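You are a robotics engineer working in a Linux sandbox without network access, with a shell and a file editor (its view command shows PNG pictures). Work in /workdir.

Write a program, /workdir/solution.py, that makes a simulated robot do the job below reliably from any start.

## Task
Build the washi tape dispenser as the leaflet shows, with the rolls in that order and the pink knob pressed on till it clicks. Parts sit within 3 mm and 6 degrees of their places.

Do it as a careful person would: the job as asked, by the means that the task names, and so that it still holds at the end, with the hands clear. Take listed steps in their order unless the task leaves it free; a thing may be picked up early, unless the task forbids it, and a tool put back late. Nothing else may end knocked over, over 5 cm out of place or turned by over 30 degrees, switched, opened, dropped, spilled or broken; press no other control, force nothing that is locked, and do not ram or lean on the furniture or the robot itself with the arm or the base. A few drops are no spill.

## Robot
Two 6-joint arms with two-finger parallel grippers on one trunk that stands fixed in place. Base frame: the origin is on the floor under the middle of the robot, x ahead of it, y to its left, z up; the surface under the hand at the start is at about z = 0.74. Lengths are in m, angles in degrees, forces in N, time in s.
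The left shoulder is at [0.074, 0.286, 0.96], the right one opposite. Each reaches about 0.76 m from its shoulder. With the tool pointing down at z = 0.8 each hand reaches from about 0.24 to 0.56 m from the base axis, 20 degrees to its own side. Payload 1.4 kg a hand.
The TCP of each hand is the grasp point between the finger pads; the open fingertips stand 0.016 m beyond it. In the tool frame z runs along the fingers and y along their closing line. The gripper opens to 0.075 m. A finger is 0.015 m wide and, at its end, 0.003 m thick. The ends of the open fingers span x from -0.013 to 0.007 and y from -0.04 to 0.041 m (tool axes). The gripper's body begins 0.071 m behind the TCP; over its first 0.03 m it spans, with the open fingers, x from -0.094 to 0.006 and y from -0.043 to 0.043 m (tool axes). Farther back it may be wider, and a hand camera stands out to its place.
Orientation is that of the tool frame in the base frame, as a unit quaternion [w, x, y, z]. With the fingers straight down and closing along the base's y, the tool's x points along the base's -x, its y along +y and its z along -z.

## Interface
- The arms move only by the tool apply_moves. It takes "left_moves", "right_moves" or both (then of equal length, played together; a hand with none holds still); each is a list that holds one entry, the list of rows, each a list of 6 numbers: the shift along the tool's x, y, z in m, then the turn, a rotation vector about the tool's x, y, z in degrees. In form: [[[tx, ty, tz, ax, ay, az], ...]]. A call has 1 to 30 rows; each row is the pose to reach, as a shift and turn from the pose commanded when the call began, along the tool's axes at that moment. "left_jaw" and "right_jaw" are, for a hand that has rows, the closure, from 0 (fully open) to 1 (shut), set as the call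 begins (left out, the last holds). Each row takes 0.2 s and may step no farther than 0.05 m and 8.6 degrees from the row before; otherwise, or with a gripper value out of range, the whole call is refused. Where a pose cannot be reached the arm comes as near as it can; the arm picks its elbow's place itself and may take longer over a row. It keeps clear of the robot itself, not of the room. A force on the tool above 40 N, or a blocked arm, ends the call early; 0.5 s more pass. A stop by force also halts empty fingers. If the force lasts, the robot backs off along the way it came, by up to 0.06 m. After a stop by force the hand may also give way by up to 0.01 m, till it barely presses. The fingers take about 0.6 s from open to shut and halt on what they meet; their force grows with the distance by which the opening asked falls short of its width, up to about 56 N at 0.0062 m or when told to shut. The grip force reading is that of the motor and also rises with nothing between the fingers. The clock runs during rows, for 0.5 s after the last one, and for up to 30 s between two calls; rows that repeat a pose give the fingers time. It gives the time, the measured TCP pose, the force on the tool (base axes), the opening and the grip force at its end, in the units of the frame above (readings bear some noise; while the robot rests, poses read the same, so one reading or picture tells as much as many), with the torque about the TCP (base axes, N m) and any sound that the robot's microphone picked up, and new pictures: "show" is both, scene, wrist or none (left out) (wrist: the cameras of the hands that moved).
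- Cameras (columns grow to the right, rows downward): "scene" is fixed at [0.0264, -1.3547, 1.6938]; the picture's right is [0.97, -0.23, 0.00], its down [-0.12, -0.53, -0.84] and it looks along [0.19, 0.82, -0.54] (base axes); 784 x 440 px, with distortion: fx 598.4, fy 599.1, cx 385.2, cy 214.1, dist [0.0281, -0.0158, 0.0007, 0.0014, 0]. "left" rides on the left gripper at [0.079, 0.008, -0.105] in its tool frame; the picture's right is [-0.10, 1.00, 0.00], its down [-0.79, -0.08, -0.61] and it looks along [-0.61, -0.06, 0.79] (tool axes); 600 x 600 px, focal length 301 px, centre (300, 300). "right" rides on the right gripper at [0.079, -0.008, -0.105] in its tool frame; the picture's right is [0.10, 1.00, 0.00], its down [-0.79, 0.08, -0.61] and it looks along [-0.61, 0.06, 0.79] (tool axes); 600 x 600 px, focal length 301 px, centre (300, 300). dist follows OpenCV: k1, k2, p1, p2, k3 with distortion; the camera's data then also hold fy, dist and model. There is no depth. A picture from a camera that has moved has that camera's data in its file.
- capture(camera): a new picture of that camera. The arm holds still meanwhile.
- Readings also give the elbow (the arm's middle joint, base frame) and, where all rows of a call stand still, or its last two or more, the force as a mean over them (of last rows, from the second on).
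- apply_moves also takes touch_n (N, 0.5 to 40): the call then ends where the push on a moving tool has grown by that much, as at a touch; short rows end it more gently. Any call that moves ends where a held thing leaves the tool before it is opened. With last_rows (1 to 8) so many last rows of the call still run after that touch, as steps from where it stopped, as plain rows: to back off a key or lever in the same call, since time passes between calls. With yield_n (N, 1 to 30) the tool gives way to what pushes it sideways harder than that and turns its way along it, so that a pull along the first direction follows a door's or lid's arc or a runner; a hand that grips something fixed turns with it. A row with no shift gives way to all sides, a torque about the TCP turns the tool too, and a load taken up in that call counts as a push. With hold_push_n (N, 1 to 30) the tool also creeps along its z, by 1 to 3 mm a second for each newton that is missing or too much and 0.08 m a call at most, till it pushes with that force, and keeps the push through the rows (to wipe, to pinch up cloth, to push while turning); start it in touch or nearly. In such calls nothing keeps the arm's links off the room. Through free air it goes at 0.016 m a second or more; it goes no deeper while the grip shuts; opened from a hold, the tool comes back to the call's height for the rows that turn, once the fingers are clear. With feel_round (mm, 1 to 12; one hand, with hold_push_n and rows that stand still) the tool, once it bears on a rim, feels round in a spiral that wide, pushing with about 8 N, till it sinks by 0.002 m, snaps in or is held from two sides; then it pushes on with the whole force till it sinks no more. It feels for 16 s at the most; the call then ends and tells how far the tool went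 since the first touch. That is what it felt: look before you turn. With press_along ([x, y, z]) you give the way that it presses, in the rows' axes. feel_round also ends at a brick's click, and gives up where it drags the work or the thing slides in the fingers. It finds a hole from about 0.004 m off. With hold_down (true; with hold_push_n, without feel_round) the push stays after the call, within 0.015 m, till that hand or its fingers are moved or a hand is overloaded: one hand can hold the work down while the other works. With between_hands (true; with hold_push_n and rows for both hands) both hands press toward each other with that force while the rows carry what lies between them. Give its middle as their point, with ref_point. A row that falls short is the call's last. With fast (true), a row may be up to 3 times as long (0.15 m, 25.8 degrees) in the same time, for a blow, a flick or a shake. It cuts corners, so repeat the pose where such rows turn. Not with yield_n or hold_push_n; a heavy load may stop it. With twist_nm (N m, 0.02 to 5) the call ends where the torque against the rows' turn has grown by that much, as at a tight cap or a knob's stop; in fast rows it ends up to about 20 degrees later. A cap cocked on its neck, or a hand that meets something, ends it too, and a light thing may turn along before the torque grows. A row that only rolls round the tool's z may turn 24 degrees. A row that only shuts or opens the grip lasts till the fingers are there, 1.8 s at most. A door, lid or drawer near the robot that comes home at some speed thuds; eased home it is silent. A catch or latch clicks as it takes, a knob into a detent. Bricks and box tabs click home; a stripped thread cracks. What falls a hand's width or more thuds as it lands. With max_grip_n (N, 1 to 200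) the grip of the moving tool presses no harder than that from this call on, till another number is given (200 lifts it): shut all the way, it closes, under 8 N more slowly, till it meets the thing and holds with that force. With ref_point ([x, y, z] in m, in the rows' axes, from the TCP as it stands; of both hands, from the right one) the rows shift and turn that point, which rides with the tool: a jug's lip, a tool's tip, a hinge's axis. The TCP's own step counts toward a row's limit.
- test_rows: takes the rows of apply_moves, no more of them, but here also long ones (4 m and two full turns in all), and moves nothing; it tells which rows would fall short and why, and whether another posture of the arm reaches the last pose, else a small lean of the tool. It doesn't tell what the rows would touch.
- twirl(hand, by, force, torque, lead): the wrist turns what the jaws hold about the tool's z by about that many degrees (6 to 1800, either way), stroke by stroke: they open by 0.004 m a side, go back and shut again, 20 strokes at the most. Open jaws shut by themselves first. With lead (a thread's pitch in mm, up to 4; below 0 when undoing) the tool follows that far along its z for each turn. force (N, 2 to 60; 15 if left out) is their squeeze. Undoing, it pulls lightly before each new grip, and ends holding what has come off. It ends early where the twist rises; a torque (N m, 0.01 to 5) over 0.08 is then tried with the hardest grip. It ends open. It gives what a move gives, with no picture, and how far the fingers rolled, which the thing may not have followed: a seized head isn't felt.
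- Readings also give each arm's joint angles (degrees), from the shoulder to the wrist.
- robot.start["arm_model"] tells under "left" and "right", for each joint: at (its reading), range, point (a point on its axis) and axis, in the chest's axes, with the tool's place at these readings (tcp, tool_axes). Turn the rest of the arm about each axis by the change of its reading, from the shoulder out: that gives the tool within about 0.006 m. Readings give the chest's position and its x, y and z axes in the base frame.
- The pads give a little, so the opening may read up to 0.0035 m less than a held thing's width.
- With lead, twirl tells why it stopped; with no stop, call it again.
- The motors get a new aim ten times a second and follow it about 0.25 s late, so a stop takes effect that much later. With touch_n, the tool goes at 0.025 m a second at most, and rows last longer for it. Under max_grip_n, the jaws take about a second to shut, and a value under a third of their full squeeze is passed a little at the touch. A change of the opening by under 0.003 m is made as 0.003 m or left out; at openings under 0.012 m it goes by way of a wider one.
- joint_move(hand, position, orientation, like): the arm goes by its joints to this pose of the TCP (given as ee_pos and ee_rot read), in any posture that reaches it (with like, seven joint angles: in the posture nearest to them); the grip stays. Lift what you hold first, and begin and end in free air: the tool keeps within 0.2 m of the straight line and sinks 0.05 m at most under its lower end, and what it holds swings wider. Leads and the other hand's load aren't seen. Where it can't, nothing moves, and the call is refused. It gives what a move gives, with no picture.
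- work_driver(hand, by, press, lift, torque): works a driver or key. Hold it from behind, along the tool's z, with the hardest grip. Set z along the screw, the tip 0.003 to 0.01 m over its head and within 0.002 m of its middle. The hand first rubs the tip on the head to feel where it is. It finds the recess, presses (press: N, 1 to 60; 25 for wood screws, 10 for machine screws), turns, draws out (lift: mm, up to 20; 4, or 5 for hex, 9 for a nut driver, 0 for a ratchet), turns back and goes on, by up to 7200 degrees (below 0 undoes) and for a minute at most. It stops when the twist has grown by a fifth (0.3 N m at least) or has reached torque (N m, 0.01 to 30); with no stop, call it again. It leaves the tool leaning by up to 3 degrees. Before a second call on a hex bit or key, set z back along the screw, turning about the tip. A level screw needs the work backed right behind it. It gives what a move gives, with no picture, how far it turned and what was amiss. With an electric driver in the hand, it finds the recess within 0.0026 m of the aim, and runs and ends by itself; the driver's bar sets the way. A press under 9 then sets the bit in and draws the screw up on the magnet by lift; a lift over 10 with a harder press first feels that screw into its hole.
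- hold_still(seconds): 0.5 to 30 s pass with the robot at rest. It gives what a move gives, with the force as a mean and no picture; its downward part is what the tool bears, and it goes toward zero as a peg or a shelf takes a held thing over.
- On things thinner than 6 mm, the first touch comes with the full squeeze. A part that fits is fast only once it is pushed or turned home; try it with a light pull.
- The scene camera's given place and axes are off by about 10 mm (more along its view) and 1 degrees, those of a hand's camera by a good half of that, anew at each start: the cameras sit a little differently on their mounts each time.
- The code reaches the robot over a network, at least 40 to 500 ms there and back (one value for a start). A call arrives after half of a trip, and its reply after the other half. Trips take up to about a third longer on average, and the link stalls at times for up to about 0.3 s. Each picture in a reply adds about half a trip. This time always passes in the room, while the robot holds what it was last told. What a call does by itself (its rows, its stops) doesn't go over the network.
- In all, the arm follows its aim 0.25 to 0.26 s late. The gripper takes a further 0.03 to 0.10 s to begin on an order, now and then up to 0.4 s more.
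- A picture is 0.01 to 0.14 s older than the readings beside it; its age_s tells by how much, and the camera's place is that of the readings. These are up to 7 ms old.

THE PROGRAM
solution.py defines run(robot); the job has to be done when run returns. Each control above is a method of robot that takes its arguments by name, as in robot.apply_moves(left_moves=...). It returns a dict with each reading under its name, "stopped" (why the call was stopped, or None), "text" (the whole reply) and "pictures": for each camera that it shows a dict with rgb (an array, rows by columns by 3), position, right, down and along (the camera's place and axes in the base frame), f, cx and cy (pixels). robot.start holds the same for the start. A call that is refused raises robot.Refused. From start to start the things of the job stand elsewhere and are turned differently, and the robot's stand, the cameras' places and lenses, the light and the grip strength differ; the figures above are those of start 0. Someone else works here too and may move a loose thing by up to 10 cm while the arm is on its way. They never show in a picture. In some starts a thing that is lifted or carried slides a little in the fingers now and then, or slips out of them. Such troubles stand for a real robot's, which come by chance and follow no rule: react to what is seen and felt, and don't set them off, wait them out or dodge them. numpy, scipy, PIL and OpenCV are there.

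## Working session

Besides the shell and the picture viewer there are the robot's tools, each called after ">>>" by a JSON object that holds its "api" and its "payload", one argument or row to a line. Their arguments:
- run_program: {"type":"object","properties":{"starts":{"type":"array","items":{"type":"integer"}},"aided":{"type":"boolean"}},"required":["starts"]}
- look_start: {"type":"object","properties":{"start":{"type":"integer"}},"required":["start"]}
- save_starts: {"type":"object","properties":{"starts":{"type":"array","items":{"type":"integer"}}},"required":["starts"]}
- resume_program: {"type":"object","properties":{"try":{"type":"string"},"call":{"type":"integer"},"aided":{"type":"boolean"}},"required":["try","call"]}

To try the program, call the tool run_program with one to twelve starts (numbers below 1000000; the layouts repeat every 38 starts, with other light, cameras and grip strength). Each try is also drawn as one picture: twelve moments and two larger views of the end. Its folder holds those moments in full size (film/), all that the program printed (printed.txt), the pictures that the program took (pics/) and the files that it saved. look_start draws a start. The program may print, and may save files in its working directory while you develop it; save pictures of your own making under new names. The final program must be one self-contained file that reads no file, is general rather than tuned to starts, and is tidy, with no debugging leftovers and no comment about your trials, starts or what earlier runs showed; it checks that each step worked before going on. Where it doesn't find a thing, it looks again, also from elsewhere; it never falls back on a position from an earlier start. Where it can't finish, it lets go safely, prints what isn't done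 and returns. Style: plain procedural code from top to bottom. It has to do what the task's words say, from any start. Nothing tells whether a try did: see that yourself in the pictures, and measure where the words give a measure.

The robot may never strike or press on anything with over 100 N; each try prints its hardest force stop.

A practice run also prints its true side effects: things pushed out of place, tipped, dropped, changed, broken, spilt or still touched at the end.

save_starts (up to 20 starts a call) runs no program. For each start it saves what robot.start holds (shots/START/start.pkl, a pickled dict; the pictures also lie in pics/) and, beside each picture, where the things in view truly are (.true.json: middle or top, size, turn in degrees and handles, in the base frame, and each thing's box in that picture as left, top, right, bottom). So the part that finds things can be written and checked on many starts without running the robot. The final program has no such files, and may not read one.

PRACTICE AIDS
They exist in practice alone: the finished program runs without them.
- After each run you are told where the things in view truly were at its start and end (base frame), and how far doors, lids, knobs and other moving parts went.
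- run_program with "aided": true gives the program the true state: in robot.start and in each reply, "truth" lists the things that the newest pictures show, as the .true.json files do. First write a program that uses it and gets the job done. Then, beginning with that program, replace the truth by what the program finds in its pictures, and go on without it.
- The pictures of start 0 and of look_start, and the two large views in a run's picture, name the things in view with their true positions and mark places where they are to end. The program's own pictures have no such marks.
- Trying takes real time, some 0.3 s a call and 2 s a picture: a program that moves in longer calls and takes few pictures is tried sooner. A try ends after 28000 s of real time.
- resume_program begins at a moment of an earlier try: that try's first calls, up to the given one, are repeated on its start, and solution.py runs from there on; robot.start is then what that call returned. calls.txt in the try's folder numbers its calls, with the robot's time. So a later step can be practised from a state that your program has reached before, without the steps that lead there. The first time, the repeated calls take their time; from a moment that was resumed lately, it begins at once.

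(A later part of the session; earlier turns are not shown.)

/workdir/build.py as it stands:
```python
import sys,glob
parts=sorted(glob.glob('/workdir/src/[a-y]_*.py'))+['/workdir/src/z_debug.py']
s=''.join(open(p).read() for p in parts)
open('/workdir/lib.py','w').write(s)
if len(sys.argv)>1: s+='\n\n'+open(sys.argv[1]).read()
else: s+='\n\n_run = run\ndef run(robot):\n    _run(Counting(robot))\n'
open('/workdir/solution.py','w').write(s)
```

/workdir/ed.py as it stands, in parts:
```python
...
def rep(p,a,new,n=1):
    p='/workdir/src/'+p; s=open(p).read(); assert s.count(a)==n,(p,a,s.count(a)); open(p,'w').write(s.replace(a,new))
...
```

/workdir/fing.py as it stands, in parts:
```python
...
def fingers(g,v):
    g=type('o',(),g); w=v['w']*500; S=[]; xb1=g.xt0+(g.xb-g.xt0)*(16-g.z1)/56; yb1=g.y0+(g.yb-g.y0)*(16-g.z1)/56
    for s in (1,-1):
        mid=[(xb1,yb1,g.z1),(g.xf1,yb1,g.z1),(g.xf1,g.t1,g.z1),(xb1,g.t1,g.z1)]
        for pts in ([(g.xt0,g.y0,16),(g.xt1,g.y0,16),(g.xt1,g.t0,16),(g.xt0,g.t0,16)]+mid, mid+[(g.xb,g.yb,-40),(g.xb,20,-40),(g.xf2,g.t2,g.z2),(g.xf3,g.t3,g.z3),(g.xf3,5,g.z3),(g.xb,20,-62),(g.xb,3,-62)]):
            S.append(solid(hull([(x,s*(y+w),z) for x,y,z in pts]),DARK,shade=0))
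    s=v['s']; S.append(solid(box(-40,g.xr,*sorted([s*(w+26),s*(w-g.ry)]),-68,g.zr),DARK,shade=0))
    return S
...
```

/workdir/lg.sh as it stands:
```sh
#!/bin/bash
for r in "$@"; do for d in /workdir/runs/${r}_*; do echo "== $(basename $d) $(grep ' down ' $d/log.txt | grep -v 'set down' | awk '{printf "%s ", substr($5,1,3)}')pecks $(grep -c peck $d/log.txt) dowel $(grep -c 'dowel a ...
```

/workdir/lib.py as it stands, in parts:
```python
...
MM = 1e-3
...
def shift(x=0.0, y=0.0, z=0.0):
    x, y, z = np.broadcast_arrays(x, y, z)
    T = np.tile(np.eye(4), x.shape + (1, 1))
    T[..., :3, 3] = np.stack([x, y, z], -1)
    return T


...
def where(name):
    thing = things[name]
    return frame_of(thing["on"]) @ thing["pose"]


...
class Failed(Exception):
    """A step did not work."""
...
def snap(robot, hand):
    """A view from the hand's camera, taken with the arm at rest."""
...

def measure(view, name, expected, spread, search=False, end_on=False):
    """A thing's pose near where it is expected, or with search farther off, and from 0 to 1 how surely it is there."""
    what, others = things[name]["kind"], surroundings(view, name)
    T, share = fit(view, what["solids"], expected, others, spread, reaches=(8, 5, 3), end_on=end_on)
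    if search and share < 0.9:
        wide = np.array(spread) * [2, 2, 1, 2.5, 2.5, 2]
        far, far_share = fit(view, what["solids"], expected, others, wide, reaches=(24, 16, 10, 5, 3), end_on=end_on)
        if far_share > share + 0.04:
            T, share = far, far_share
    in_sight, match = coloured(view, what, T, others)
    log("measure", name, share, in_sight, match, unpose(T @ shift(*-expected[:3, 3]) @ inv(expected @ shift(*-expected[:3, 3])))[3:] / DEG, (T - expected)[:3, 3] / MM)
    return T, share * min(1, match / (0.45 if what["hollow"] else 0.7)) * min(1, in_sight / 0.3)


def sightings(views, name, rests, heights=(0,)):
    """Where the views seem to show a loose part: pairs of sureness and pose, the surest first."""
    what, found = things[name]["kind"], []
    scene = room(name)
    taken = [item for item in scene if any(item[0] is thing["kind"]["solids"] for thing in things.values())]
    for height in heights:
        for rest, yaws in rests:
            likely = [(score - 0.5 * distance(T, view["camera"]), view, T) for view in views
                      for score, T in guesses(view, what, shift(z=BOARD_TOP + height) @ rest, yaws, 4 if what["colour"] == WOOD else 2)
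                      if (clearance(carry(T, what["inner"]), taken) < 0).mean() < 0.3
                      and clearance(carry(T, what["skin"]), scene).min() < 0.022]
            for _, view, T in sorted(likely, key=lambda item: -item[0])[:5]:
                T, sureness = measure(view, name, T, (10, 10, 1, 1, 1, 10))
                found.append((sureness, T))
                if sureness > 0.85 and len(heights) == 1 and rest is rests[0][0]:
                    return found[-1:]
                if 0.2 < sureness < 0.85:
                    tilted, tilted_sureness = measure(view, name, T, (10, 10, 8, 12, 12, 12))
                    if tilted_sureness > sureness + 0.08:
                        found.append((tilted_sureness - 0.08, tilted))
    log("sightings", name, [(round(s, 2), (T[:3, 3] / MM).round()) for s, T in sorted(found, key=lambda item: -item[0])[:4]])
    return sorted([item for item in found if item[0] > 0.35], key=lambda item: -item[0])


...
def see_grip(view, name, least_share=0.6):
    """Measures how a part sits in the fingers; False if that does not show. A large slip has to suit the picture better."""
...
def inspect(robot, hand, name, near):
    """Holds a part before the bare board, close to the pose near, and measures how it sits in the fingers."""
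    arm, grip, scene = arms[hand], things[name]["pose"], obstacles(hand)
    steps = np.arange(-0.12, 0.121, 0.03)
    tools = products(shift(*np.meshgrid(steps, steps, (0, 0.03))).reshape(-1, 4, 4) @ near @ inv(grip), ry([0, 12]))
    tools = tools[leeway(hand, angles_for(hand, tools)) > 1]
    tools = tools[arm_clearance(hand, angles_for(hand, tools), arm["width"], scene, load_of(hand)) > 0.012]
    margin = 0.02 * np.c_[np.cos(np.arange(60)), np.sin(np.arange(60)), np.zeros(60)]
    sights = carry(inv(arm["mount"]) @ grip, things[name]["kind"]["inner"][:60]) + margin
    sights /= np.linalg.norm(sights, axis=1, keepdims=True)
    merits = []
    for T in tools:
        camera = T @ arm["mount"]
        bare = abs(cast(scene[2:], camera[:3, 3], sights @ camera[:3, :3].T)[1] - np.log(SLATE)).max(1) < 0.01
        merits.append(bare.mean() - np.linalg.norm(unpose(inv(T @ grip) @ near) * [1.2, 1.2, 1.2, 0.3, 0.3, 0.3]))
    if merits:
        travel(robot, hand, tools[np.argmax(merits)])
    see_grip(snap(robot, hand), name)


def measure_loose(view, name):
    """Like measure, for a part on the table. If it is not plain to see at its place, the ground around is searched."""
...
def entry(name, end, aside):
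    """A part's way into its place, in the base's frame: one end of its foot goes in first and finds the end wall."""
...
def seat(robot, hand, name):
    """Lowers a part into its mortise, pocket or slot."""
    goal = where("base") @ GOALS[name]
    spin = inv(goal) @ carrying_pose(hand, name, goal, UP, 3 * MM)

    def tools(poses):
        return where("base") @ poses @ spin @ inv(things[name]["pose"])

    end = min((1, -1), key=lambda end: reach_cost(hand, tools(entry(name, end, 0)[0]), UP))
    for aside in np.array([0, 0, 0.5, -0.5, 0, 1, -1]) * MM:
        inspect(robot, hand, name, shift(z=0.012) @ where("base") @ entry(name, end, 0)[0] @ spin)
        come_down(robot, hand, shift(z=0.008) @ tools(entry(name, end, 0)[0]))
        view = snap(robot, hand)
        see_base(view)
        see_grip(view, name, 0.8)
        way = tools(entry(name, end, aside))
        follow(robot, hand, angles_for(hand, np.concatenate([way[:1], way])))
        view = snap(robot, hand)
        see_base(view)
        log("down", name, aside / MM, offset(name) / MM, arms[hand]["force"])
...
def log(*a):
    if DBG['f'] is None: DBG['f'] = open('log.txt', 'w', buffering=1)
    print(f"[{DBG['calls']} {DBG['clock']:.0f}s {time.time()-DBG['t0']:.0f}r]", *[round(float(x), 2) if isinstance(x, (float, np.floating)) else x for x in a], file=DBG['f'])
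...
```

View /workdir/v/m.jpg

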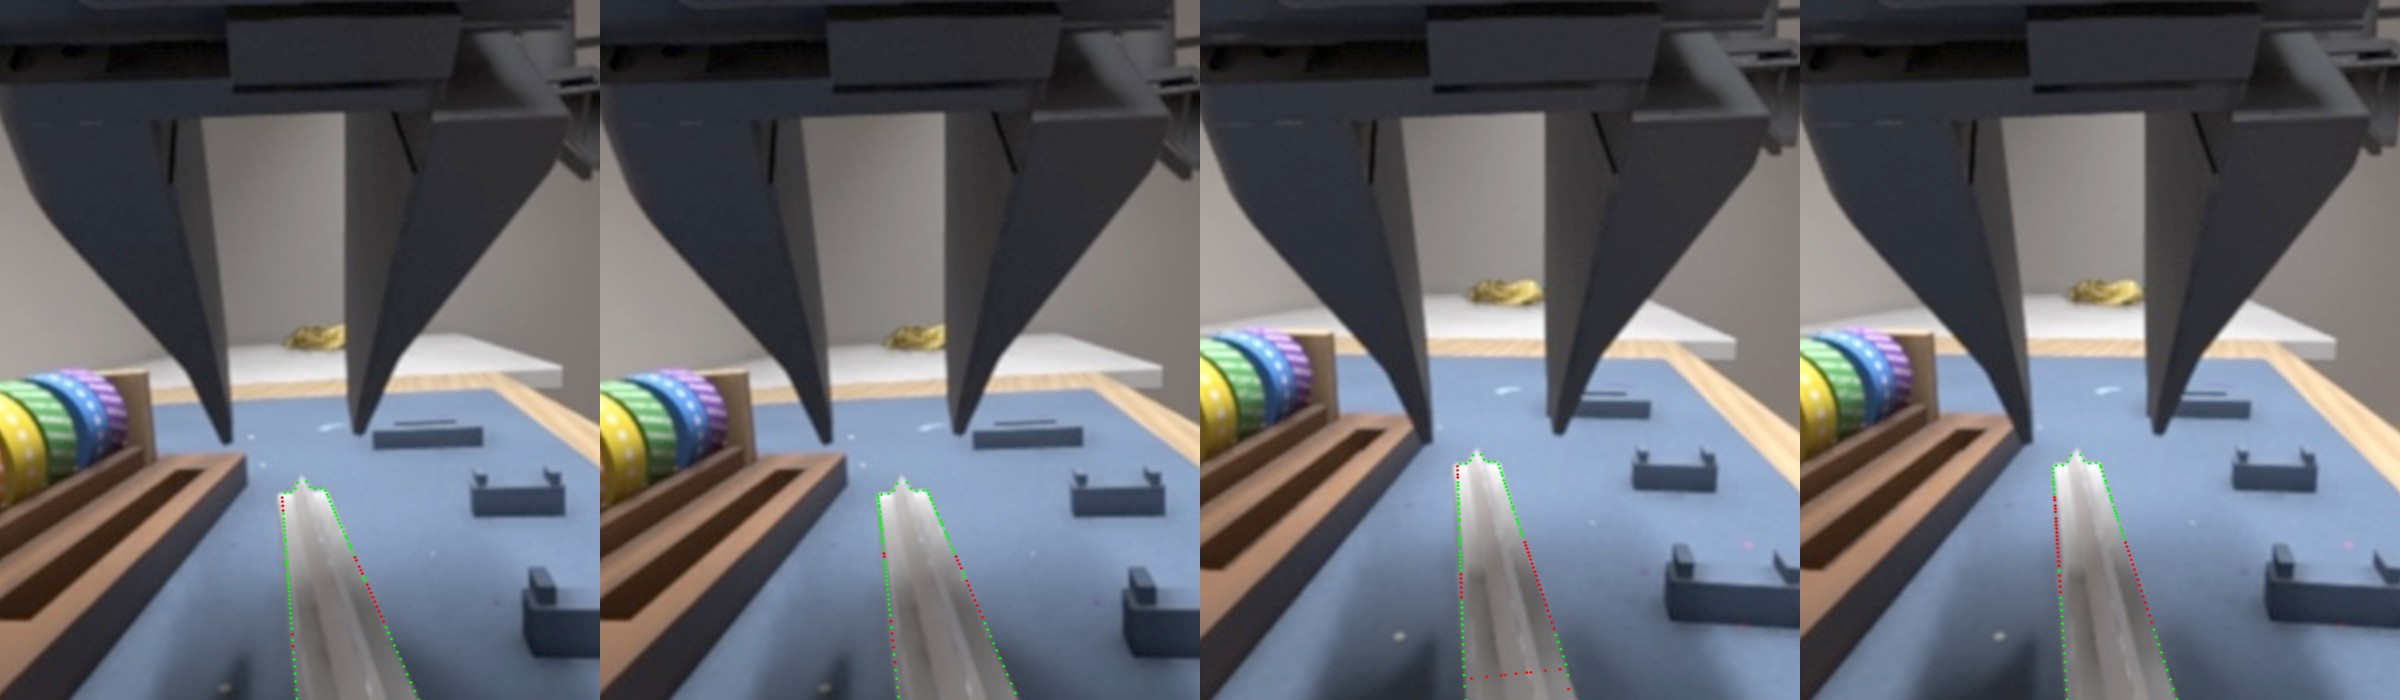

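```bash
cd /workdir && cat ed.py && cp -r src src_064 && python3 - <<'E'
exec(open('/workdir/ed.py').read())
rep(F,'''def measure(view, name, expected, spread, search=False, end_on=False):
    """A thing's pose near where it is expected, or with search farther off, and from 0 to 1 how surely it is there."""
''','''def measure(view, name, expected, spread, search=False, end_on=False, enough=0.3):
    """A thing's pose near where it is expected, or with search farther off, and from 0 to 1 how surely it is there.

    It is less sure where a smaller share of the thing than enough is in sight.
    """
''')
rep(F,'min(1, in_sight / 0.3)','min(1, in_sight / enough)')
rep(F,'''measure(view, name, T, (10, 10, 1, 1, 1, 10))''','''measure(view, name, T, (10, 10, 1, 1, 1, 10), enough=0.7)''')
rep(F,'''measure(view, name, T, (10, 10, 8, 12, 12, 12))''','''measure(view, name, T, (10, 10, 8, 12, 12, 12), enough=0.7)''')
rep(H,'''    see_grip(snap(robot, hand), name)


def measure_loose''','''    return see_grip(snap(robot, hand), name)


def measure_loose''')
rep(H,'''    for aside in np.array([0, 0, 0.5, -0.5, 0, 1, -1]) * MM:
        inspect(robot, hand, name, shift(z=0.012) @ where("base") @ entry(name, end, 0)[0] @ spin)
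''','''    for k, aside in enumerate(np.array([0, 0, 0.5, -0.5, 0, 1, -1]) * MM):
        if not inspect(robot, hand, name, shift(z=0.012) @ where("base") @ entry(name, end, 0)[0] @ spin) and k > 1:
            raise Failed(f"the {name} does not sit right in the fingers")
''')
E
python3 build.py; cat > /tmp/st.py <<'E'
import glob,re,collections
# sightings: in_sight of the last measure before each 'spot'
c=collections.Counter()
for f in sorted(glob.glob('/workdir/runs/0[5-6]*_start*/log.txt')):
    L=open(f).read().split('\n')
    prev=None
    for l in L:
        m=re.search(r'measure (.+?) ([\d.]+) ([\d.]+) ([\d.]+) \[',l)
        if m and prev is None and float(m[2])>0.85 and float(m[4])>0.6 and float(m[3])>0.27: prev=(m[1],float(m[3]))
        if ' spot ' in l:
            if prev: c[(prev[0] if prev[0] in('bar','dowel','knob') else 'cheek' if 'cheek' in prev[0] else 'roll',prev[1]<0.62)]+=1
            prev=None
        if 'STATE' in l: break
print(sorted(c.items()))
E
python3 /tmp/st.py
```

```text
def sub(p,a,b,new):
    p='/workdir/src/'+p; s=open(p).read(); i=s.index(a); j=s.index(b,i) if b else len(s)
    open(p,'w').write(s[:i]+new+s[j:])
def rep(p,a,new,n=1):
    p='/workdir/src/'+p; s=open(p).read(); assert s.count(a)==n,(p,a,s.count(a)); open(p,'w').write(s.replace(a,new))
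A,B,C,D,E,F,G,H='a_math.py b_shapes.py c_parts.py d_world.py e_vision.py f_survey.py g_plan.py h_hands.py'.split()
[(('bar', False), 75), (('bar', True), 1), (('cheek', False), 105), (('cheek', True), 2), (('dowel', False), 83), (('dowel', True), 1), (('knob', False), 83), (('knob', True), 1), (('roll', False), 504)]
```

```bash
cd /workdir && python3 - <<'E'
exec(open('/workdir/ed.py').read())
rep(H,'''    """Holds a part before the bare board, close to the pose near, and measures how it sits in the fingers."""''','''    """Like see_grip, with the part first held before the bare board, close to the pose near."""''')
E
python3 build.py; df -h /workdir | tail -1; python3 -c "
print([s%38 for s in (5077,250001,500009,604217,700001,777778,850003,912345,999983,61020,61034,61047)])"
```

```text
/dev/vda        252G   12G   70G  15% /
[23, 37, 5, 17, 3, 32, 19, 3, 13, 30, 6, 19]
```

>>> {"api": "run_program", "payload": {
  "starts": [5077,250001,500009,604217,700001,777778,850003,912345,999983,61020,61034,61047]
}}

```text
start 5077: the program ran to its end; ended at 1144 s after 535 calls; force stops 0; side effects: none; picture: runs/065_start5077/film.png
truly, at the start (base frame, m): dispenser cheek middle [0.49, 0.25, 0.773], turned -90.0 degrees; dispenser cheek middle [0.49, -0.09, 0.773], turned -90.0 degrees; patterned roll middle [0.561, -0.187, 0.753], turned -62.0 degrees; patterned roll middle [0.565, 0.446, 0.753], turned -137.0 degrees; patterned roll middle [0.619, -0.27, 0.753], turned 7.0 degrees; patterned roll middle [0.72, 0.106, 0.753], turned 118.0 degrees; patterned roll middle [0.433, -0.166, 0.753], turned 33.0 degrees; patterned roll middle [0.736, 0.304, 0.753], turned 133.0 degrees; dowel middle [0.463, 0.081, 0.767], turned 0.0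 degrees; tear bar middle [0.52, 0.158, 0.762], turned 103.0 degrees; end knob middle [0.468, -0.234, 0.755], turned -42.0 degrees; taping board middle [0.58, 0.08, 0.751], turned -90.0 degrees
truly, at the end (base frame, m): dispenser cheek middle [0.643, 0.152, 0.777], turned -91.0 degrees; dispenser cheek middle [0.641, 0.007, 0.777], turned -91.0 degrees; patterned roll middle [0.643, 0.132, 0.784], turned -2.0 degrees; patterned roll middle [0.641, 0.112, 0.784], turned 179.0 degrees; patterned roll middle [0.642, 0.09, 0.785], turned 178.0 degrees; patterned roll middle [0.642, 0.069, 0.784], turned 178.0 degrees; patterned roll middle [0.641, 0.048, 0.785], turned -2.0 degrees; patterned roll middle [0.642, 0.027, 0.785], turned 179.0 degrees; dowel middle [0.643, 0.084, 0.784], turned -1.0 degrees; tear bar middle [0.595, 0.08, 0.766], turned 89.0 degrees; end knob middle [0.641, -0.008, 0.784], turned 179.0 degrees

start 250001: the program ran to its end; ended at 875 s after 376 calls; force stops 0; side effects: none; picture: runs/065_start250001/film.png
truly, at the start (base frame, m): dispenser cheek middle [0.39, 0.15, 0.773], turned -90.0 degrees; dispenser cheek middle [0.39, -0.19, 0.773], turned -90.0 degrees; patterned roll middle [0.548, -0.317, 0.753], turned 101.0 degrees; patterned roll middle [0.596, 0.165, 0.753], turned 41.0 degrees; patterned roll middle [0.339, -0.288, 0.753], turned -178.0 degrees; patterned roll middle [0.347, 0.289, 0.753], turned 73.0 degrees; patterned roll middle [0.552, -0.172, 0.753], turned 17.0 degrees; patterned roll middle [0.431, 0.214, 0.753], turned -106.0 degrees; dowel middle [0.363, -0.019, 0.767], turned 0.0 degrees; tear bar middle [0.638, -0.076, 0.762], turned -108.0 degrees; end knob middle [0.611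, -0.276, 0.755], turned 33.0 degrees; taping board middle [0.48, -0.02, 0.751], turned -90.0 degrees; dispenser base middle [0.526, -0.02, 0.76], turned -90.0 degrees
truly, at the end (base frame, m): dispenser cheek middle [0.54, 0.053, 0.777], turned -90.0 degrees; dispenser cheek middle [0.54, -0.093, 0.777], turned -90.0 degrees; patterned roll middle [0.54, 0.032, 0.784], turned -1.0 degrees; patterned roll middle [0.539, 0.011, 0.784], turned 179.0 degrees; patterned roll middle [0.541, -0.01, 0.784], turned -1.0 degrees; patterned roll middle [0.541, -0.031, 0.784], turned 178.0 degrees; patterned roll middle [0.54, -0.052, 0.784], turned -1.0 degrees; patterned roll middle [0.541, -0.072, 0.784], turned -179.0 degrees; dowel middle [0.54, -0.015, 0.784], turned 0.0 degrees; tear bar middle [0.493, -0.02, 0.766], turned -90.0 degrees; end knob middle [0.541, -0.107, 0.783], turned 0.0 degrees

start 500009: the program ran to its end; ended at 830 s after 394 calls; force stops 0; side effects: none; picture: runs/065_start500009/film.png
truly, at the start (base frame, m): dispenser cheek middle [0.29, 0.3, 0.773], turned -90.0 degrees; dispenser cheek middle [0.29, -0.04, 0.773], turned -90.0 degrees; patterned roll middle [0.205, -0.135, 0.752], turned -87.0 degrees; patterned roll middle [0.413, 0.368, 0.753], turned 81.0 degrees; patterned roll middle [0.516, -0.04, 0.753], turned -37.0 degrees; patterned roll middle [0.519, 0.238, 0.753], turned -10.0 degrees; patterned roll middle [0.538, -0.146, 0.753], turned -120.0 degrees; patterned roll middle [0.53, 0.408, 0.753], turned -114.0 degrees; dowel middle [0.263, 0.131, 0.767], turned 0.0 degrees; tear bar middle [0.325, 0.13, 0.762], turned -90.0 degrees; end knob middle [0.294, -0.134, 0.755], turned -105.0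 degrees; taping board middle [0.38, 0.13, 0.751], turned -90.0 degrees; dispenser base middle [0.426, 0.13, 0.76], turned -90.0 degrees; tape dispenser leaflet middle [0.67, 0.115, 0.873], turned -91.0 degrees
truly, at the end (base frame, m): dispenser cheek middle [0.441, 0.203, 0.777], turned -90.0 degrees; dispenser cheek middle [0.441, 0.057, 0.777], turned -90.0 degrees; patterned roll middle [0.44, 0.183, 0.784], turned -2.0 degrees; patterned roll middle [0.442, 0.162, 0.784], turned 180.0 degrees; patterned roll middle [0.441, 0.141, 0.784], turned 178.0 degrees; patterned roll middle [0.442, 0.12, 0.784], turned -180.0 degrees; patterned roll middle [0.442, 0.098, 0.784], turned 178.0 degrees; patterned roll middle [0.44, 0.077, 0.784], turned 1.0 degrees; dowel middle [0.441, 0.133, 0.784], turned 180.0 degrees; tear bar middle [0.394, 0.13, 0.766], turned -90.0 degrees; end knob middle [0.44, 0.042, 0.783], turned 180.0 degrees; taping board middle [0.38, 0.13, 0.751], turned -90.0 degrees; dispenser base middle [0.427, 0.13, 0.76], turned -90.0 degrees

start 604217: the program ran to its end; ended at 898 s after 428 calls; force stops 0; side effects: none; picture: runs/065_start604217/film.png
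truly, at the start (base frame, m): dispenser cheek middle [0.34, 0.2, 0.773], turned -90.0 degrees; dispenser cheek middle [0.34, -0.14, 0.773], turned -90.0 degrees; patterned roll middle [0.586, -0.183, 0.753], turned -173.0 degrees; patterned roll middle [0.35, 0.355, 0.753], turned 2.0 degrees; patterned roll middle [0.53, -0.257, 0.753], turned -19.0 degrees; patterned roll middle [0.524, 0.201, 0.753], turned 153.0 degrees; patterned roll middle [0.49, -0.169, 0.753], turned 26.0 degrees; patterned roll middle [0.498, 0.395, 0.753], turned -145.0 degrees; dowel middle [0.313, 0.031, 0.767], turned 0.0 degrees; tear bar middle [0.224, -0.22, 0.747], turned 63.0 degrees; end knob middle [0.318, -0.321, 0.755], turned -58.0 degrees; taping board middle [0.43, 0.03, 0.751], turned -90.0 degrees; dispenser base middle [0.476, 0.03, 0.76], turned -90.0 degrees
truly, at the end (base frame, m): dispenser cheek middle [0.493, 0.101, 0.777], turned -91.0 degrees; dispenser cheek middle [0.49, -0.044, 0.777], turned -91.0 degrees; patterned roll middle [0.493, 0.081, 0.784], turned 178.0 degrees; patterned roll middle [0.493, 0.06, 0.785], turned 178.0 degrees; patterned roll middle [0.491, 0.039, 0.784], turned 177.0 degrees; patterned roll middle [0.491, 0.017, 0.785], turned 178.0 degrees; patterned roll middle [0.491, -0.003, 0.784], turned 177.0 degrees; patterned roll middle [0.491, -0.024, 0.784], turned -2.0 degrees; dowel middle [0.491, 0.033, 0.783], turned -1.0 degrees; tear bar middle [0.445, 0.029, 0.766], turned -91.0 degrees; end knob middle [0.489, -0.058, 0.783], turned -1.0 degrees

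start 700001: the program ran to its end; ended at 828 s after 381 calls; force stops 0; side effects: none; picture: runs/065_start700001/film.png
truly, at the start (base frame, m): dispenser cheek middle [0.39, 0.15, 0.773], turned -90.0 degrees; dispenser cheek middle [0.39, -0.19, 0.773], turned -90.0 degrees; patterned roll middle [0.627, -0.295, 0.753], turned -110.0 degrees; patterned roll middle [0.553, 0.132, 0.753], turned -96.0 degrees; patterned roll middle [0.448, -0.328, 0.753], turned -94.0 degrees; patterned roll middle [0.617, 0.205, 0.753], turned -177.0 degrees; patterned roll middle [0.466, -0.176, 0.753], turned -29.0 degrees; patterned roll middle [0.639, 0.091, 0.753], turned -7.0 degrees; dowel middle [0.363, -0.019, 0.767], turned 0.0 degrees; tear bar middle [0.535, -0.192, 0.762], turned -100.0 degrees; end knob middle [0.373, -0.325, 0.755], turned -177.0 degrees; taping board middle [0.48, -0.02, 0.751], turned -90.0 degrees; dispenser base middle [0.526, -0.02, 0.76], turned -90.0 degrees
truly, at the end (base frame, m): dispenser cheek middle [0.541, 0.052, 0.777], turned -90.0 degrees; dispenser cheek middle [0.541, -0.093, 0.777], turned -90.0 degrees; patterned roll middle [0.539, 0.032, 0.784], turned 178.0 degrees; patterned roll middle [0.54, 0.011, 0.784], turned -1.0 degrees; patterned roll middle [0.54, -0.009, 0.784], turned -179.0 degrees; patterned roll middle [0.541, -0.031, 0.784], turned 0.0 degrees; patterned roll middle [0.541, -0.052, 0.784], turned 179.0 degrees; patterned roll middle [0.54, -0.072, 0.784], turned -179.0 degrees; dowel middle [0.541, -0.017, 0.784], turned 0.0 degrees; tear bar middle [0.493, -0.02, 0.766], turned -90.0 degrees; end knob middle [0.541, -0.109, 0.783], turned 0.0 degrees

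start 777778: the program ran to its end; ended at 967 s after 443 calls; force stops 0; side effects: none; picture: runs/065_start777778/film.png
truly, at the start (base frame, m): dispenser cheek middle [0.34, 0.15, 0.773], turned -90.0 degrees; dispenser cheek middle [0.34, -0.19, 0.773], turned -90.0 degrees; patterned roll middle [0.297, -0.377, 0.753], turned 163.0 degrees; patterned roll middle [0.272, 0.239, 0.753], turned -8.0 degrees; patterned roll middle [0.439, -0.22, 0.753], turned -160.0 degrees; patterned roll middle [0.566, 0.29, 0.753], turned -86.0 degrees; patterned roll middle [0.3, -0.261, 0.753], turned 136.0 degrees; patterned roll middle [0.569, 0.02, 0.753], turned 7.0 degrees; dowel middle [0.313, -0.019, 0.767], turned 0.0 degrees; tear bar middle [0.491, 0.108, 0.762], turned -11.0 degrees; end knob middle [0.587, -0.274, 0.755], turned 127.0 degrees; taping board middle [0.43, -0.02, 0.751], turned -90.0 degrees; dispenser base middle [0.476, -0.02, 0.76], turned -90.0 degrees
truly, at the end (base frame, m): dispenser cheek middle [0.491, 0.052, 0.777], turned -90.0 degrees; dispenser cheek middle [0.49, -0.093, 0.777], turned -90.0 degrees; patterned roll middle [0.49, 0.032, 0.785], turned -2.0 degrees; patterned roll middle [0.491, 0.011, 0.784], turned 179.0 degrees; patterned roll middle [0.49, -0.01, 0.784], turned -1.0 degrees; patterned roll middle [0.489, -0.031, 0.784], turned -1.0 degrees; patterned roll middle [0.489, -0.052, 0.784], turned -1.0 degrees; patterned roll middle [0.489, -0.073, 0.784], turned 180.0 degrees; dowel middle [0.49, -0.017, 0.783], turned 0.0 degrees; tear bar middle [0.443, -0.02, 0.766], turned -90.0 degrees; end knob middle [0.49, -0.109, 0.783], turned 0.0 degrees

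start 850003: the program ran to its end; ended at 1797 s after 659 calls; force stops 0; side effects: none; picture: runs/065_start850003/film.png
truly, at the start (base frame, m): dispenser cheek middle [0.34, 0.25, 0.773], turned -90.0 degrees; dispenser cheek middle [0.34, -0.09, 0.773], turned -90.0 degrees; patterned roll middle [0.255, -0.226, 0.752], turned -62.0 degrees; patterned roll middle [0.361, 0.304, 0.753], turned -85.0 degrees; patterned roll middle [0.439, -0.217, 0.753], turned -5.0 degrees; patterned roll middle [0.442, 0.215, 0.753], turned -104.0 degrees; patterned roll middle [0.547, -0.067, 0.753], turned 104.0 degrees; patterned roll middle [0.368, 0.422, 0.753], turned -151.0 degrees; dowel middle [0.313, 0.081, 0.767], turned 0.0 degrees; tear bar middle [0.235, 0.227, 0.747], turned 96.0 degrees; end knob middle [0.429, -0.043, 0.755], turned 3.0 degrees; taping board middle [0.43, 0.08, 0.751], turned -90.0 degrees; dispenser base middle [0.476, 0.08, 0.76], turned -90.0 degrees; tape dispenser leaflet middle [0.713, 0.065, 0.873], turned -89.0 degrees
truly, at the end (base frame, m): dispenser cheek middle [0.492, 0.152, 0.777], turned -90.0 degrees; dispenser cheek middle [0.491, 0.007, 0.777], turned -90.0 degrees; patterned roll middle [0.492, 0.132, 0.784], turned 179.0 degrees; patterned roll middle [0.492, 0.111, 0.784], turned 178.0 degrees; patterned roll middle [0.491, 0.09, 0.784], turned 179.0 degrees; patterned roll middle [0.492, 0.068, 0.784], turned 179.0 degrees; patterned roll middle [0.491, 0.048, 0.785], turned -2.0 degrees; patterned roll middle [0.49, 0.026, 0.784], turned 180.0 degrees; dowel middle [0.492, 0.082, 0.783], turned 180.0 degrees; tear bar middle [0.444, 0.08, 0.766], turned 90.0 degrees; end knob middle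 [0.491, -0.009, 0.783], turned 180.0 degrees

start 912345: the program ran to its end; ended at 940 s after 387 calls; force stops 0; side effects: none; picture: runs/065_start912345/film.png
truly, at the start (base frame, m): dispenser cheek middle [0.39, 0.15, 0.773], turned -90.0 degrees; dispenser cheek middle [0.39, -0.19, 0.773], turned -90.0 degrees; patterned roll middle [0.627, -0.295, 0.753], turned -110.0 degrees; patterned roll middle [0.553, 0.132, 0.753], turned -96.0 degrees; patterned roll middle [0.448, -0.328, 0.753], turned -94.0 degrees; patterned roll middle [0.617, 0.205, 0.753], turned -177.0 degrees; patterned roll middle [0.466, -0.176, 0.753], turned -29.0 degrees; patterned roll middle [0.639, 0.091, 0.753], turned -7.0 degrees; dowel middle [0.363, -0.019, 0.767], turned 0.0 degrees; tear bar middle [0.535, -0.192, 0.762], turned -100.0 degrees; end knob middle [0.373, -0.325, 0.755], turned -177.0 degrees; taping board middle [0.48, -0.02, 0.751], turned -90.0 degrees; dispenser base middle [0.526, -0.02, 0.76], turned -90.0 degrees
truly, at the end (base frame, m): dispenser cheek middle [0.541, 0.052, 0.777], turned -90.0 degrees; dispenser cheek middle [0.541, -0.093, 0.777], turned -90.0 degrees; patterned roll middle [0.54, 0.032, 0.785], turned 179.0 degrees; patterned roll middle [0.541, 0.011, 0.785], turned -1.0 degrees; patterned roll middle [0.54, -0.01, 0.784], turned 178.0 degrees; patterned roll middle [0.541, -0.031, 0.784], turned -2.0 degrees; patterned roll middle [0.541, -0.052, 0.784], turned -2.0 degrees; patterned roll middle [0.541, -0.073, 0.784], turned 179.0 degrees; dowel middle [0.541, -0.017, 0.784], turned 0.0 degrees; tear bar middle [0.494, -0.021, 0.766], turned -90.0 degrees; end knob middle [0.541, -0.109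, 0.783], turned 0.0 degrees

start 999983: the program ran to its end; ended at 766 s after 365 calls; force stops 0; side effects: none; picture: runs/065_start999983/film.png
truly, at the start (base frame, m): dispenser cheek middle [0.29, 0.15, 0.773], turned -90.0 degrees; dispenser cheek middle [0.29, -0.19, 0.773], turned -90.0 degrees; patterned roll middle [0.378, -0.169, 0.753], turned 59.0 degrees; patterned roll middle [0.418, 0.285, 0.753], turned -174.0 degrees; patterned roll middle [0.368, -0.265, 0.753], turned -103.0 degrees; patterned roll middle [0.272, 0.284, 0.753], turned 168.0 degrees; patterned roll middle [0.231, -0.235, 0.753], turned 83.0 degrees; patterned roll middle [0.537, 0.16, 0.753], turned 114.0 degrees; dowel middle [0.263, -0.019, 0.767], turned 0.0 degrees; tear bar middle [0.533, -0.292, 0.762], turned 16.0 degrees; end knob middle [0.342, -0.363, 0.755], turned 144.0 degrees; taping board middle [0.38, -0.02, 0.751], turned -90.0 degrees; dispenser base middle [0.426, -0.02, 0.76], turned -90.0 degrees
truly, at the end (base frame, m): dispenser cheek middle [0.44, 0.053, 0.777], turned -90.0 degrees; dispenser cheek middle [0.44, -0.093, 0.777], turned -90.0 degrees; patterned roll middle [0.44, 0.032, 0.784], turned -1.0 degrees; patterned roll middle [0.439, 0.011, 0.784], turned -1.0 degrees; patterned roll middle [0.44, -0.01, 0.784], turned -1.0 degrees; patterned roll middle [0.439, -0.031, 0.784], turned -1.0 degrees; patterned roll middle [0.441, -0.052, 0.784], turned 0.0 degrees; patterned roll middle [0.44, -0.072, 0.784], turned 0.0 degrees; dowel middle [0.439, -0.015, 0.783], turned 0.0 degrees; tear bar middle [0.393, -0.02, 0.766], turned 90.0 degrees; end knob middle [0.439, -0.107, 0.783], turned 0.0 degrees

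start 61020: the program ran to its end; ended at 831 s after 391 calls; force stops 0; side effects: none; picture: runs/065_start61020/film.png
truly, at the start (base frame, m): dispenser cheek middle [0.34, 0.25, 0.773], turned -90.0 degrees; dispenser cheek middle [0.34, -0.09, 0.773], turned -90.0 degrees; patterned roll middle [0.329, -0.049, 0.753], turned 90.0 degrees; patterned roll middle [0.393, 0.435, 0.753], turned -89.0 degrees; patterned roll middle [0.418, -0.235, 0.753], turned -107.0 degrees; patterned roll middle [0.254, 0.119, 0.751], turned 167.0 degrees; patterned roll middle [0.273, -0.259, 0.753], turned -67.0 degrees; patterned roll middle [0.502, 0.439, 0.753], turned 4.0 degrees; dowel middle [0.313, 0.081, 0.767], turned 0.0 degrees; tear bar middle [0.578, 0.014, 0.762], turned -89.0 degrees; end knob middle [0.548, -0.103, 0.755], turned 23.0 degrees; taping board middle [0.43, 0.08, 0.751], turned -90.0 degrees; dispenser base middle [0.476, 0.08, 0.76], turned -90.0 degrees
truly, at the end (base frame, m): dispenser cheek middle [0.49, 0.153, 0.777], turned -90.0 degrees; dispenser cheek middle [0.491, 0.007, 0.777], turned -90.0 degrees; patterned roll middle [0.49, 0.133, 0.784], turned 179.0 degrees; patterned roll middle [0.49, 0.111, 0.784], turned 179.0 degrees; patterned roll middle [0.491, 0.09, 0.784], turned -180.0 degrees; patterned roll middle [0.489, 0.069, 0.784], turned -1.0 degrees; patterned roll middle [0.49, 0.048, 0.784], turned 0.0 degrees; patterned roll middle [0.491, 0.028, 0.784], turned 0.0 degrees; dowel middle [0.491, 0.085, 0.784], turned -179.0 degrees; tear bar middle [0.443, 0.08, 0.766], turned 90.0 degrees; end knob middle [0.492, -0.007, 0.784], turned 0.0 degrees

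start 61034: the program ran to its end; ended at 1076 s after 449 calls; force stops 0; side effects: none; picture: runs/065_start61034/film.png
truly, at the start (base frame, m): dispenser cheek middle [0.29, 0.15, 0.773], turned -90.0 degrees; dispenser cheek middle [0.29, -0.19, 0.773], turned -90.0 degrees; patterned roll middle [0.463, -0.35, 0.753], turned -159.0 degrees; patterned roll middle [0.496, 0.136, 0.753], turned -124.0 degrees; patterned roll middle [0.354, -0.262, 0.753], turned -111.0 degrees; patterned roll middle [0.502, 0.322, 0.753], turned -45.0 degrees; patterned roll middle [0.523, -0.154, 0.753], turned -111.0 degrees; patterned roll middle [0.241, 0.214, 0.753], turned -170.0 degrees; dowel middle [0.263, -0.019, 0.767], turned 0.0 degrees; tear bar middle [0.192, 0.006, 0.747], turned -91.0 degrees; end knob middle [0.235, -0.181, 0.755], turned -90.0 degrees; taping board middle [0.38, -0.02, 0.751], turned -90.0 degrees; dispenser base middle [0.426, -0.02, 0.76], turned -90.0 degrees
truly, at the end (base frame, m): dispenser cheek middle [0.441, 0.053, 0.777], turned -90.0 degrees; dispenser cheek middle [0.441, -0.093, 0.777], turned -90.0 degrees; patterned roll middle [0.441, 0.032, 0.784], turned -1.0 degrees; patterned roll middle [0.441, 0.011, 0.784], turned -1.0 degrees; patterned roll middle [0.441, -0.01, 0.784], turned -1.0 degrees; patterned roll middle [0.441, -0.031, 0.784], turned 0.0 degrees; patterned roll middle [0.441, -0.052, 0.784], turned 179.0 degrees; patterned roll middle [0.441, -0.072, 0.784], turned 1.0 degrees; dowel middle [0.441, -0.016, 0.784], turned 0.0 degrees; tear bar middle [0.394, -0.02, 0.766], turned 90.0 degrees; end knob middle [0.441, -0.108, 0.783], turned 0.0 degrees

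start 61047: the program ran to its end; ended at 904 s after 403 calls; force stops 0; side effects: none; picture: runs/065_start61047/film.png
truly, at the start (base frame, m): dispenser cheek middle [0.34, 0.25, 0.773], turned -90.0 degrees; dispenser cheek middle [0.34, -0.09, 0.773], turned -90.0 degrees; patterned roll middle [0.255, -0.226, 0.752], turned -62.0 degrees; patterned roll middle [0.361, 0.304, 0.753], turned -84.0 degrees; patterned roll middle [0.439, -0.217, 0.753], turned -5.0 degrees; patterned roll middle [0.442, 0.215, 0.753], turned -104.0 degrees; patterned roll middle [0.547, -0.067, 0.753], turned 104.0 degrees; patterned roll middle [0.368, 0.422, 0.753], turned -151.0 degrees; dowel middle [0.313, 0.081, 0.767], turned 0.0 degrees; tear bar middle [0.235, 0.227, 0.747], turned 96.0 degrees; end knob middle [0.429, -0.043, 0.755], turned 3.0 degrees; taping board middle [0.43, 0.08, 0.751], turned -90.0 degrees; dispenser base middle [0.476, 0.08, 0.76], turned -90.0 degrees; tape dispenser leaflet middle [0.713, 0.065, 0.873], turned -89.0 degrees
truly, at the end (base frame, m): dispenser cheek middle [0.49, 0.007, 0.777], turned -90.0 degrees; patterned roll middle [0.49, 0.07, 0.784], turned -180.0 degrees; tear bar middle [0.443, 0.08, 0.766], turned 90.0 degrees; end knob middle [0.491, -0.008, 0.784], turned 180.0 degrees
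```

```bash
cd /workdir && N=14 ./lg.sh 065
```

```text
== 065_start250001 lef rig red ora yel gre blu pur bar pecks 1 dowel 7
== 065_start500009 lef rig red ora yel gre blu pur bar pecks 1 dowel 7
[275] FAILED the purple slipped out of the fingers
== 065_start5077 lef rig red ora yel gre blu pur bar bar bar pecks 2 dowel 9
[57] FAILED the green slipped out of the fingers
[119] FAILED the red is not where it was
[410] TEXT left ['heard: snap', 'stopped in row 8 (left hand): the arm was blocked; the commanded pose is now 
[411] TEXT right ['heard: snap', 'stopped in row 8 (left hand): the arm was blocked; the commanded pose is now
[448] FAILED the bar does not sit right in the fingers
[455] FAILED something lies where the bar was to be set down
[463] FAILED something lies where the bar was to be set down
[482] FAILED the bar has moved
[489] FAILED the bar is not where it was
== 065_start604217 lef rig red ora yel gre blu pur bar pecks 1 dowel 19
== 065_start61020 lef rig red ora yel gre blu pur bar pecks 1 dowel 8
== 065_start61034 lef rig red ora yel gre blu pur pur pur pur pur pur bar pecks 1 dowel 7
[121] FAILED the orange slipped out of the fingers
== 065_start61047 lef rig red ora yel gre blu pur bar pecks 1 dowel 7
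== 065_start700001 lef rig red ora yel gre blu pur bar pecks 1 dowel 7
== 065_start777778 lef lef rig red ora yel gre blu pur bar pecks 1 dowel 8
[56] FAILED the left cheek slipped out of the fingers
[206] FAILED the green slipped out of the fingers
[233] FAILED the green is not where it was
== 065_start850003 lef rig red ora yel gre blu pur bar pecks 2 dowel 23
[119] FAILED out of reach
[131] FAILED the orange slipped out of the fingers
[274] FAILED the purple slipped out of the fingers
[286] FAILED the purple is not where it was
[433] FAILED the dowel is not home
[450] FAILED the dowel is not where it was
[505] FAILED the dowel is not in sight
[530] FAILED the dowel is not where it was
[543] FAILED the dowel is not where it was
== 065_start912345 lef rig red ora yel gre blu pur bar pecks 1 dowel 7
== 065_start999983 lef rig red ora yel gre blu pur bar pecks 1 dowel 7
```

View /workdir/runs/065_start61047/film.png

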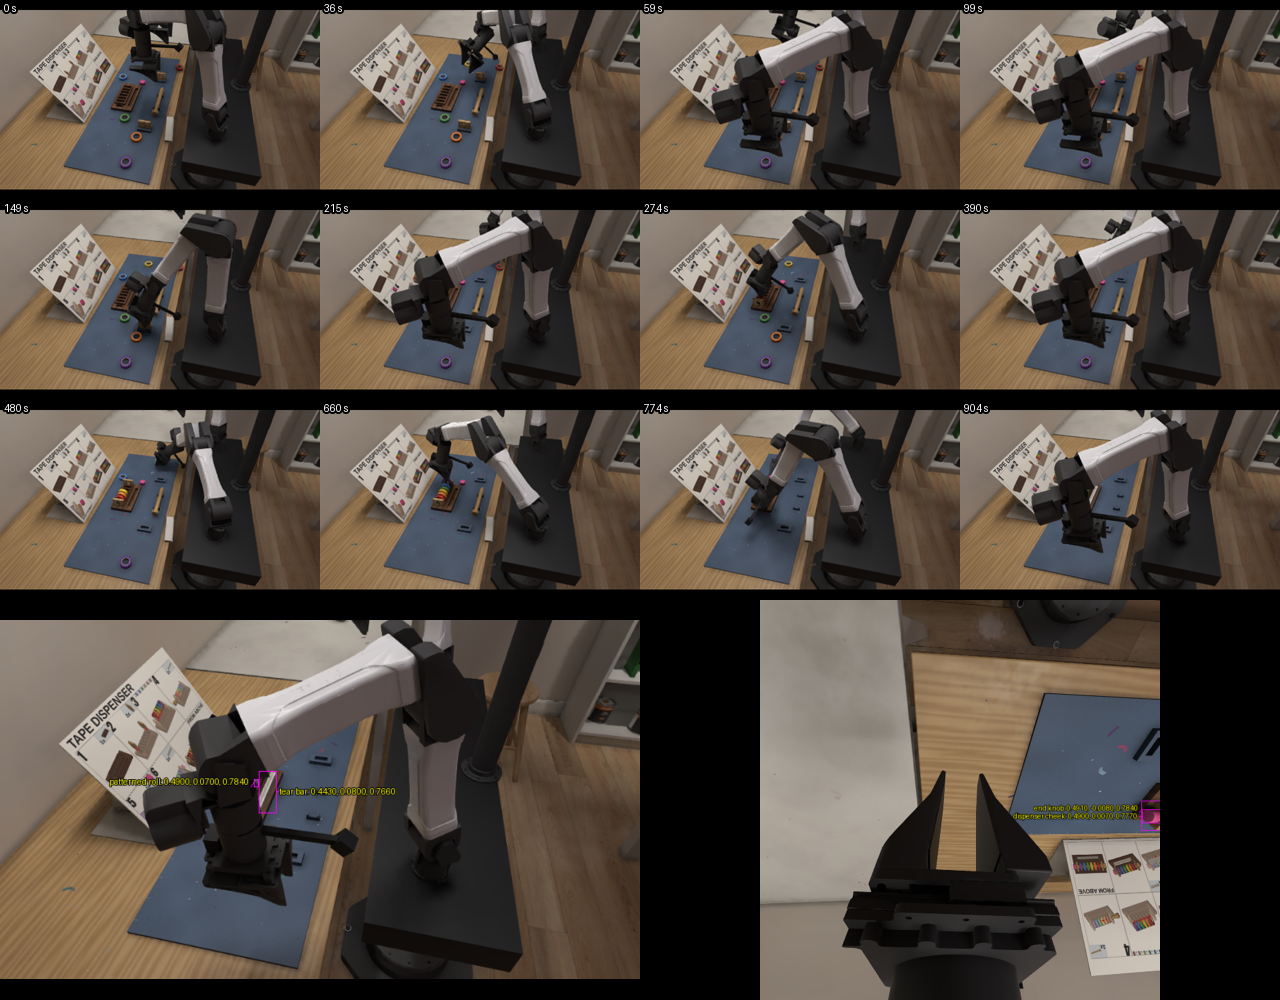

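```bash
cd /workdir && ls runs/065_start61047/v*.jpg | tail -2; grep -n " bar" runs/065_start5077/log.txt | sed -n 1,24p | cut -c1-150; echo; grep "down purple\|grip purple\|grip wide purple" runs/065_start61034/log.txt | cut -c1-130 | head -24
```

```text
runs/065_start61047/v094.jpg
runs/065_start61047/v095.jpg
103:[47 120s 282r] measure bar 0.66 1.0 1.0 [ 0.41 -1.3  -2.16] [-0.69  0.6   0.4 ]
104:[47 120s 282r] measure bar 0.68 1.0 1.0 [ 1.28 -5.15  0.03] [ 1.45  0.33 -0.24]
105:[47 120s 282r] measure bar 0.66 1.0 1.0 [ 0.32 -0.97  2.88] [-0.69 14.38  0.45]
106:[47 120s 282r] measure bar 0.73 1.0 1.0 [ 4.   -8.08  0.44] [-2.27  6.62  8.79]
107:[47 120s 282r] measure bar 0.64 0.81 0.98 [ 0.62 -0.94 -2.01] [-1.71 -1.57  0.09]
108:[47 120s 282r] measure bar 0.67 0.8 0.99 [ 2.67 -4.29  1.32] [ 2.11  0.85 -1.16]
109:[47 120s 283r] measure bar 1.0 0.52 1.0 [ 0.07 -0.14  7.85] [2.56 6.12 0.47]
110:[47 120s 283r] measure bar 1.0 0.52 1.0 [ 0.53 -2.18  0.04] [-0.33  2.2   4.13]
111:[47 120s 283r] measure bar 0.07 1.0 0.98 [ 0.1   0.02 -3.53] [ 4.44 -3.56  0.08]
112:[47 120s 293r] measure bar 0.29 1.0 0.59 [-0.63 -0.1   2.49] [-5.66 -2.19  0.14]
113:[47 120s 293r] measure bar 0.35 1.0 0.64 [-4.81  4.41 -1.62] [ 0.79  1.87 -1.15]
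114:[47 120s 294r] measure bar 0.44 1.0 0.96 [-0.04  0.01  2.79] [-7.73 -4.16 -0.05]
115:[47 120s 294r] measure bar 0.44 1.0 0.97 [-0.94  2.23 -0.26] [ 0.29  0.29 -0.45]
116:[47 120s 294r] measure bar 0.4 0.81 0.96 [ 0.2  -0.3   2.85] [-2.33  5.27  0.05]
117:[47 120s 294r] measure bar 0.63 0.81 0.96 [ 7.71 -2.27  5.87] [-6.88 -2.43  7.68]
118:[47 120s 294r] measure bar 0.01 0.77 1.0 [-0.01  0.02  1.32] [-0.93  0.78 -0.02]
119:[47 120s 294r] measure bar 0.17 0.52 1.0 [ 0.03  0.   -0.14] [ 1.13 -3.44  0.05]
120:[47 120s 294r] sightings bar [(np.float64(0.74), array([523., 127., 760.])), (0.66, array([512., 160., 760.])), (0.66, array([510., 163., 760.])),
121:[47 120s 294r] measure bar 0.46 1.0 0.79 [ 0.36 -1.17  0.04] [-3.29 -0.75 -0.12]
122:[47 120s 294r] measure bar 1.0 0.52 1.0 [ 0.09 -0.13  0.  ] [-0.08  0.27  0.46]
123:[47 120s 294r] measure bar 0.4 1.0 0.84 [ 0.28 -0.96  0.08] [-4.01 -0.58  0.08]
124:[47 120s 294r] measure bar 0.36 0.77 0.73 [ 0.22 -0.91  0.03] [-3.79 -0.93 -0.67]
125:[47 120s 294r] measure bar 0.0 0.02 0.0 [ 0. -0. -0.] [0. 0. 0.]
126:[47 120s 294r] measure bar 0.35 0.64 0.75 [ 0.23 -0.87 -0.06] [-5.3  -1.21 -0.85]

[261 625s 818r] grip purple 0.46 [ 0.01 -0.26 -2.25 -0.3   2.19  0.35]
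[261 625s 818r] grip wide purple 0.45 [ 0.87 -0.18 -3.1  -0.1   1.76  0.12]
[273 650s 842r] grip purple 0.63 [-0.51  0.03 -1.22  0.12 -0.    0.  ]
[273 650s 842r] grip wide purple 0.72 [ 0.37 -0.31 -3.98 -0.14  0.01  0.08]
[276 656s 849r] grip purple 0.55 [-0.58 -0.05 -0.51  0.17 -0.01 -0.08]
[276 656s 849r] grip wide purple 0.58 [ 0.21 -0.26 -2.5   0.1  -0.01 -0.06]
[278 662s 860r] down purple 0.0 [0.41 0.42 4.11] [-2.9 -1.2  5.3]
[281 673s 874r] grip purple 0.77 [ 0.04 -0.04 -0.12 -0.14  0.    0.18]
[281 673s 874r] grip wide purple 0.81 [ 0.14 -0.07 -0.42 -0.13  0.04  0.18]
[284 679s 882r] grip purple 0.65 [-0.16  0.06 -0.02 -0.08  0.01  0.19]
[284 679s 882r] grip wide purple 0.69 [-0.23  0.07 -0.07 -0.07  0.1   0.2 ]
[286 685s 892r] down purple 0.0 [0.34 0.05 4.14] [-2.3 -0.8  5.5]
[290 697s 909r] grip purple 0.81 [ 0.06 -0.03 -0.1  -0.04 -0.   -0.02]
[290 697s 909r] grip wide purple 0.83 [ 0.18 -0.06 -0.39 -0.05 -0.04  0.  ]
[293 704s 916r] grip purple 0.68 [-0.23  0.04  0.1   0.01 -0.   -0.08]
[293 704s 916r] grip wide purple 0.64 [-0.41  0.07  0.45  0.01 -0.06 -0.1 ]
[295 709s 925r] down purple 0.5 [-0.18  0.62  4.29] [-1.4 -0.7  5.3]
[298 718s 937r] grip purple 0.83 [-0.    0.02  0.06  0.02  0.    0.01]
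[298 718s 937r] grip wide purple 0.81 [-0.07  0.03  0.19  0.03  0.01  0.  ]
[301 725s 945r] grip purple 0.76 [-0.14  0.11  0.05  0.11  0.    0.02]
[301 725s 945r] grip wide purple 0.73 [-0.36  0.14  0.44  0.13  0.02 -0.04]
[303 731s 953r] down purple -0.5 [ 0.73 -0.04  4.1 ] [-3.  -1.6  5.3]
[306 739s 964r] grip purple 0.85 [-0.    0.05  0.14  0.04  0.    0.01]
[306 739s 964r] grip wide purple 0.85 [-0.08  0.07  0.34  0.04  0.   -0.02]
```

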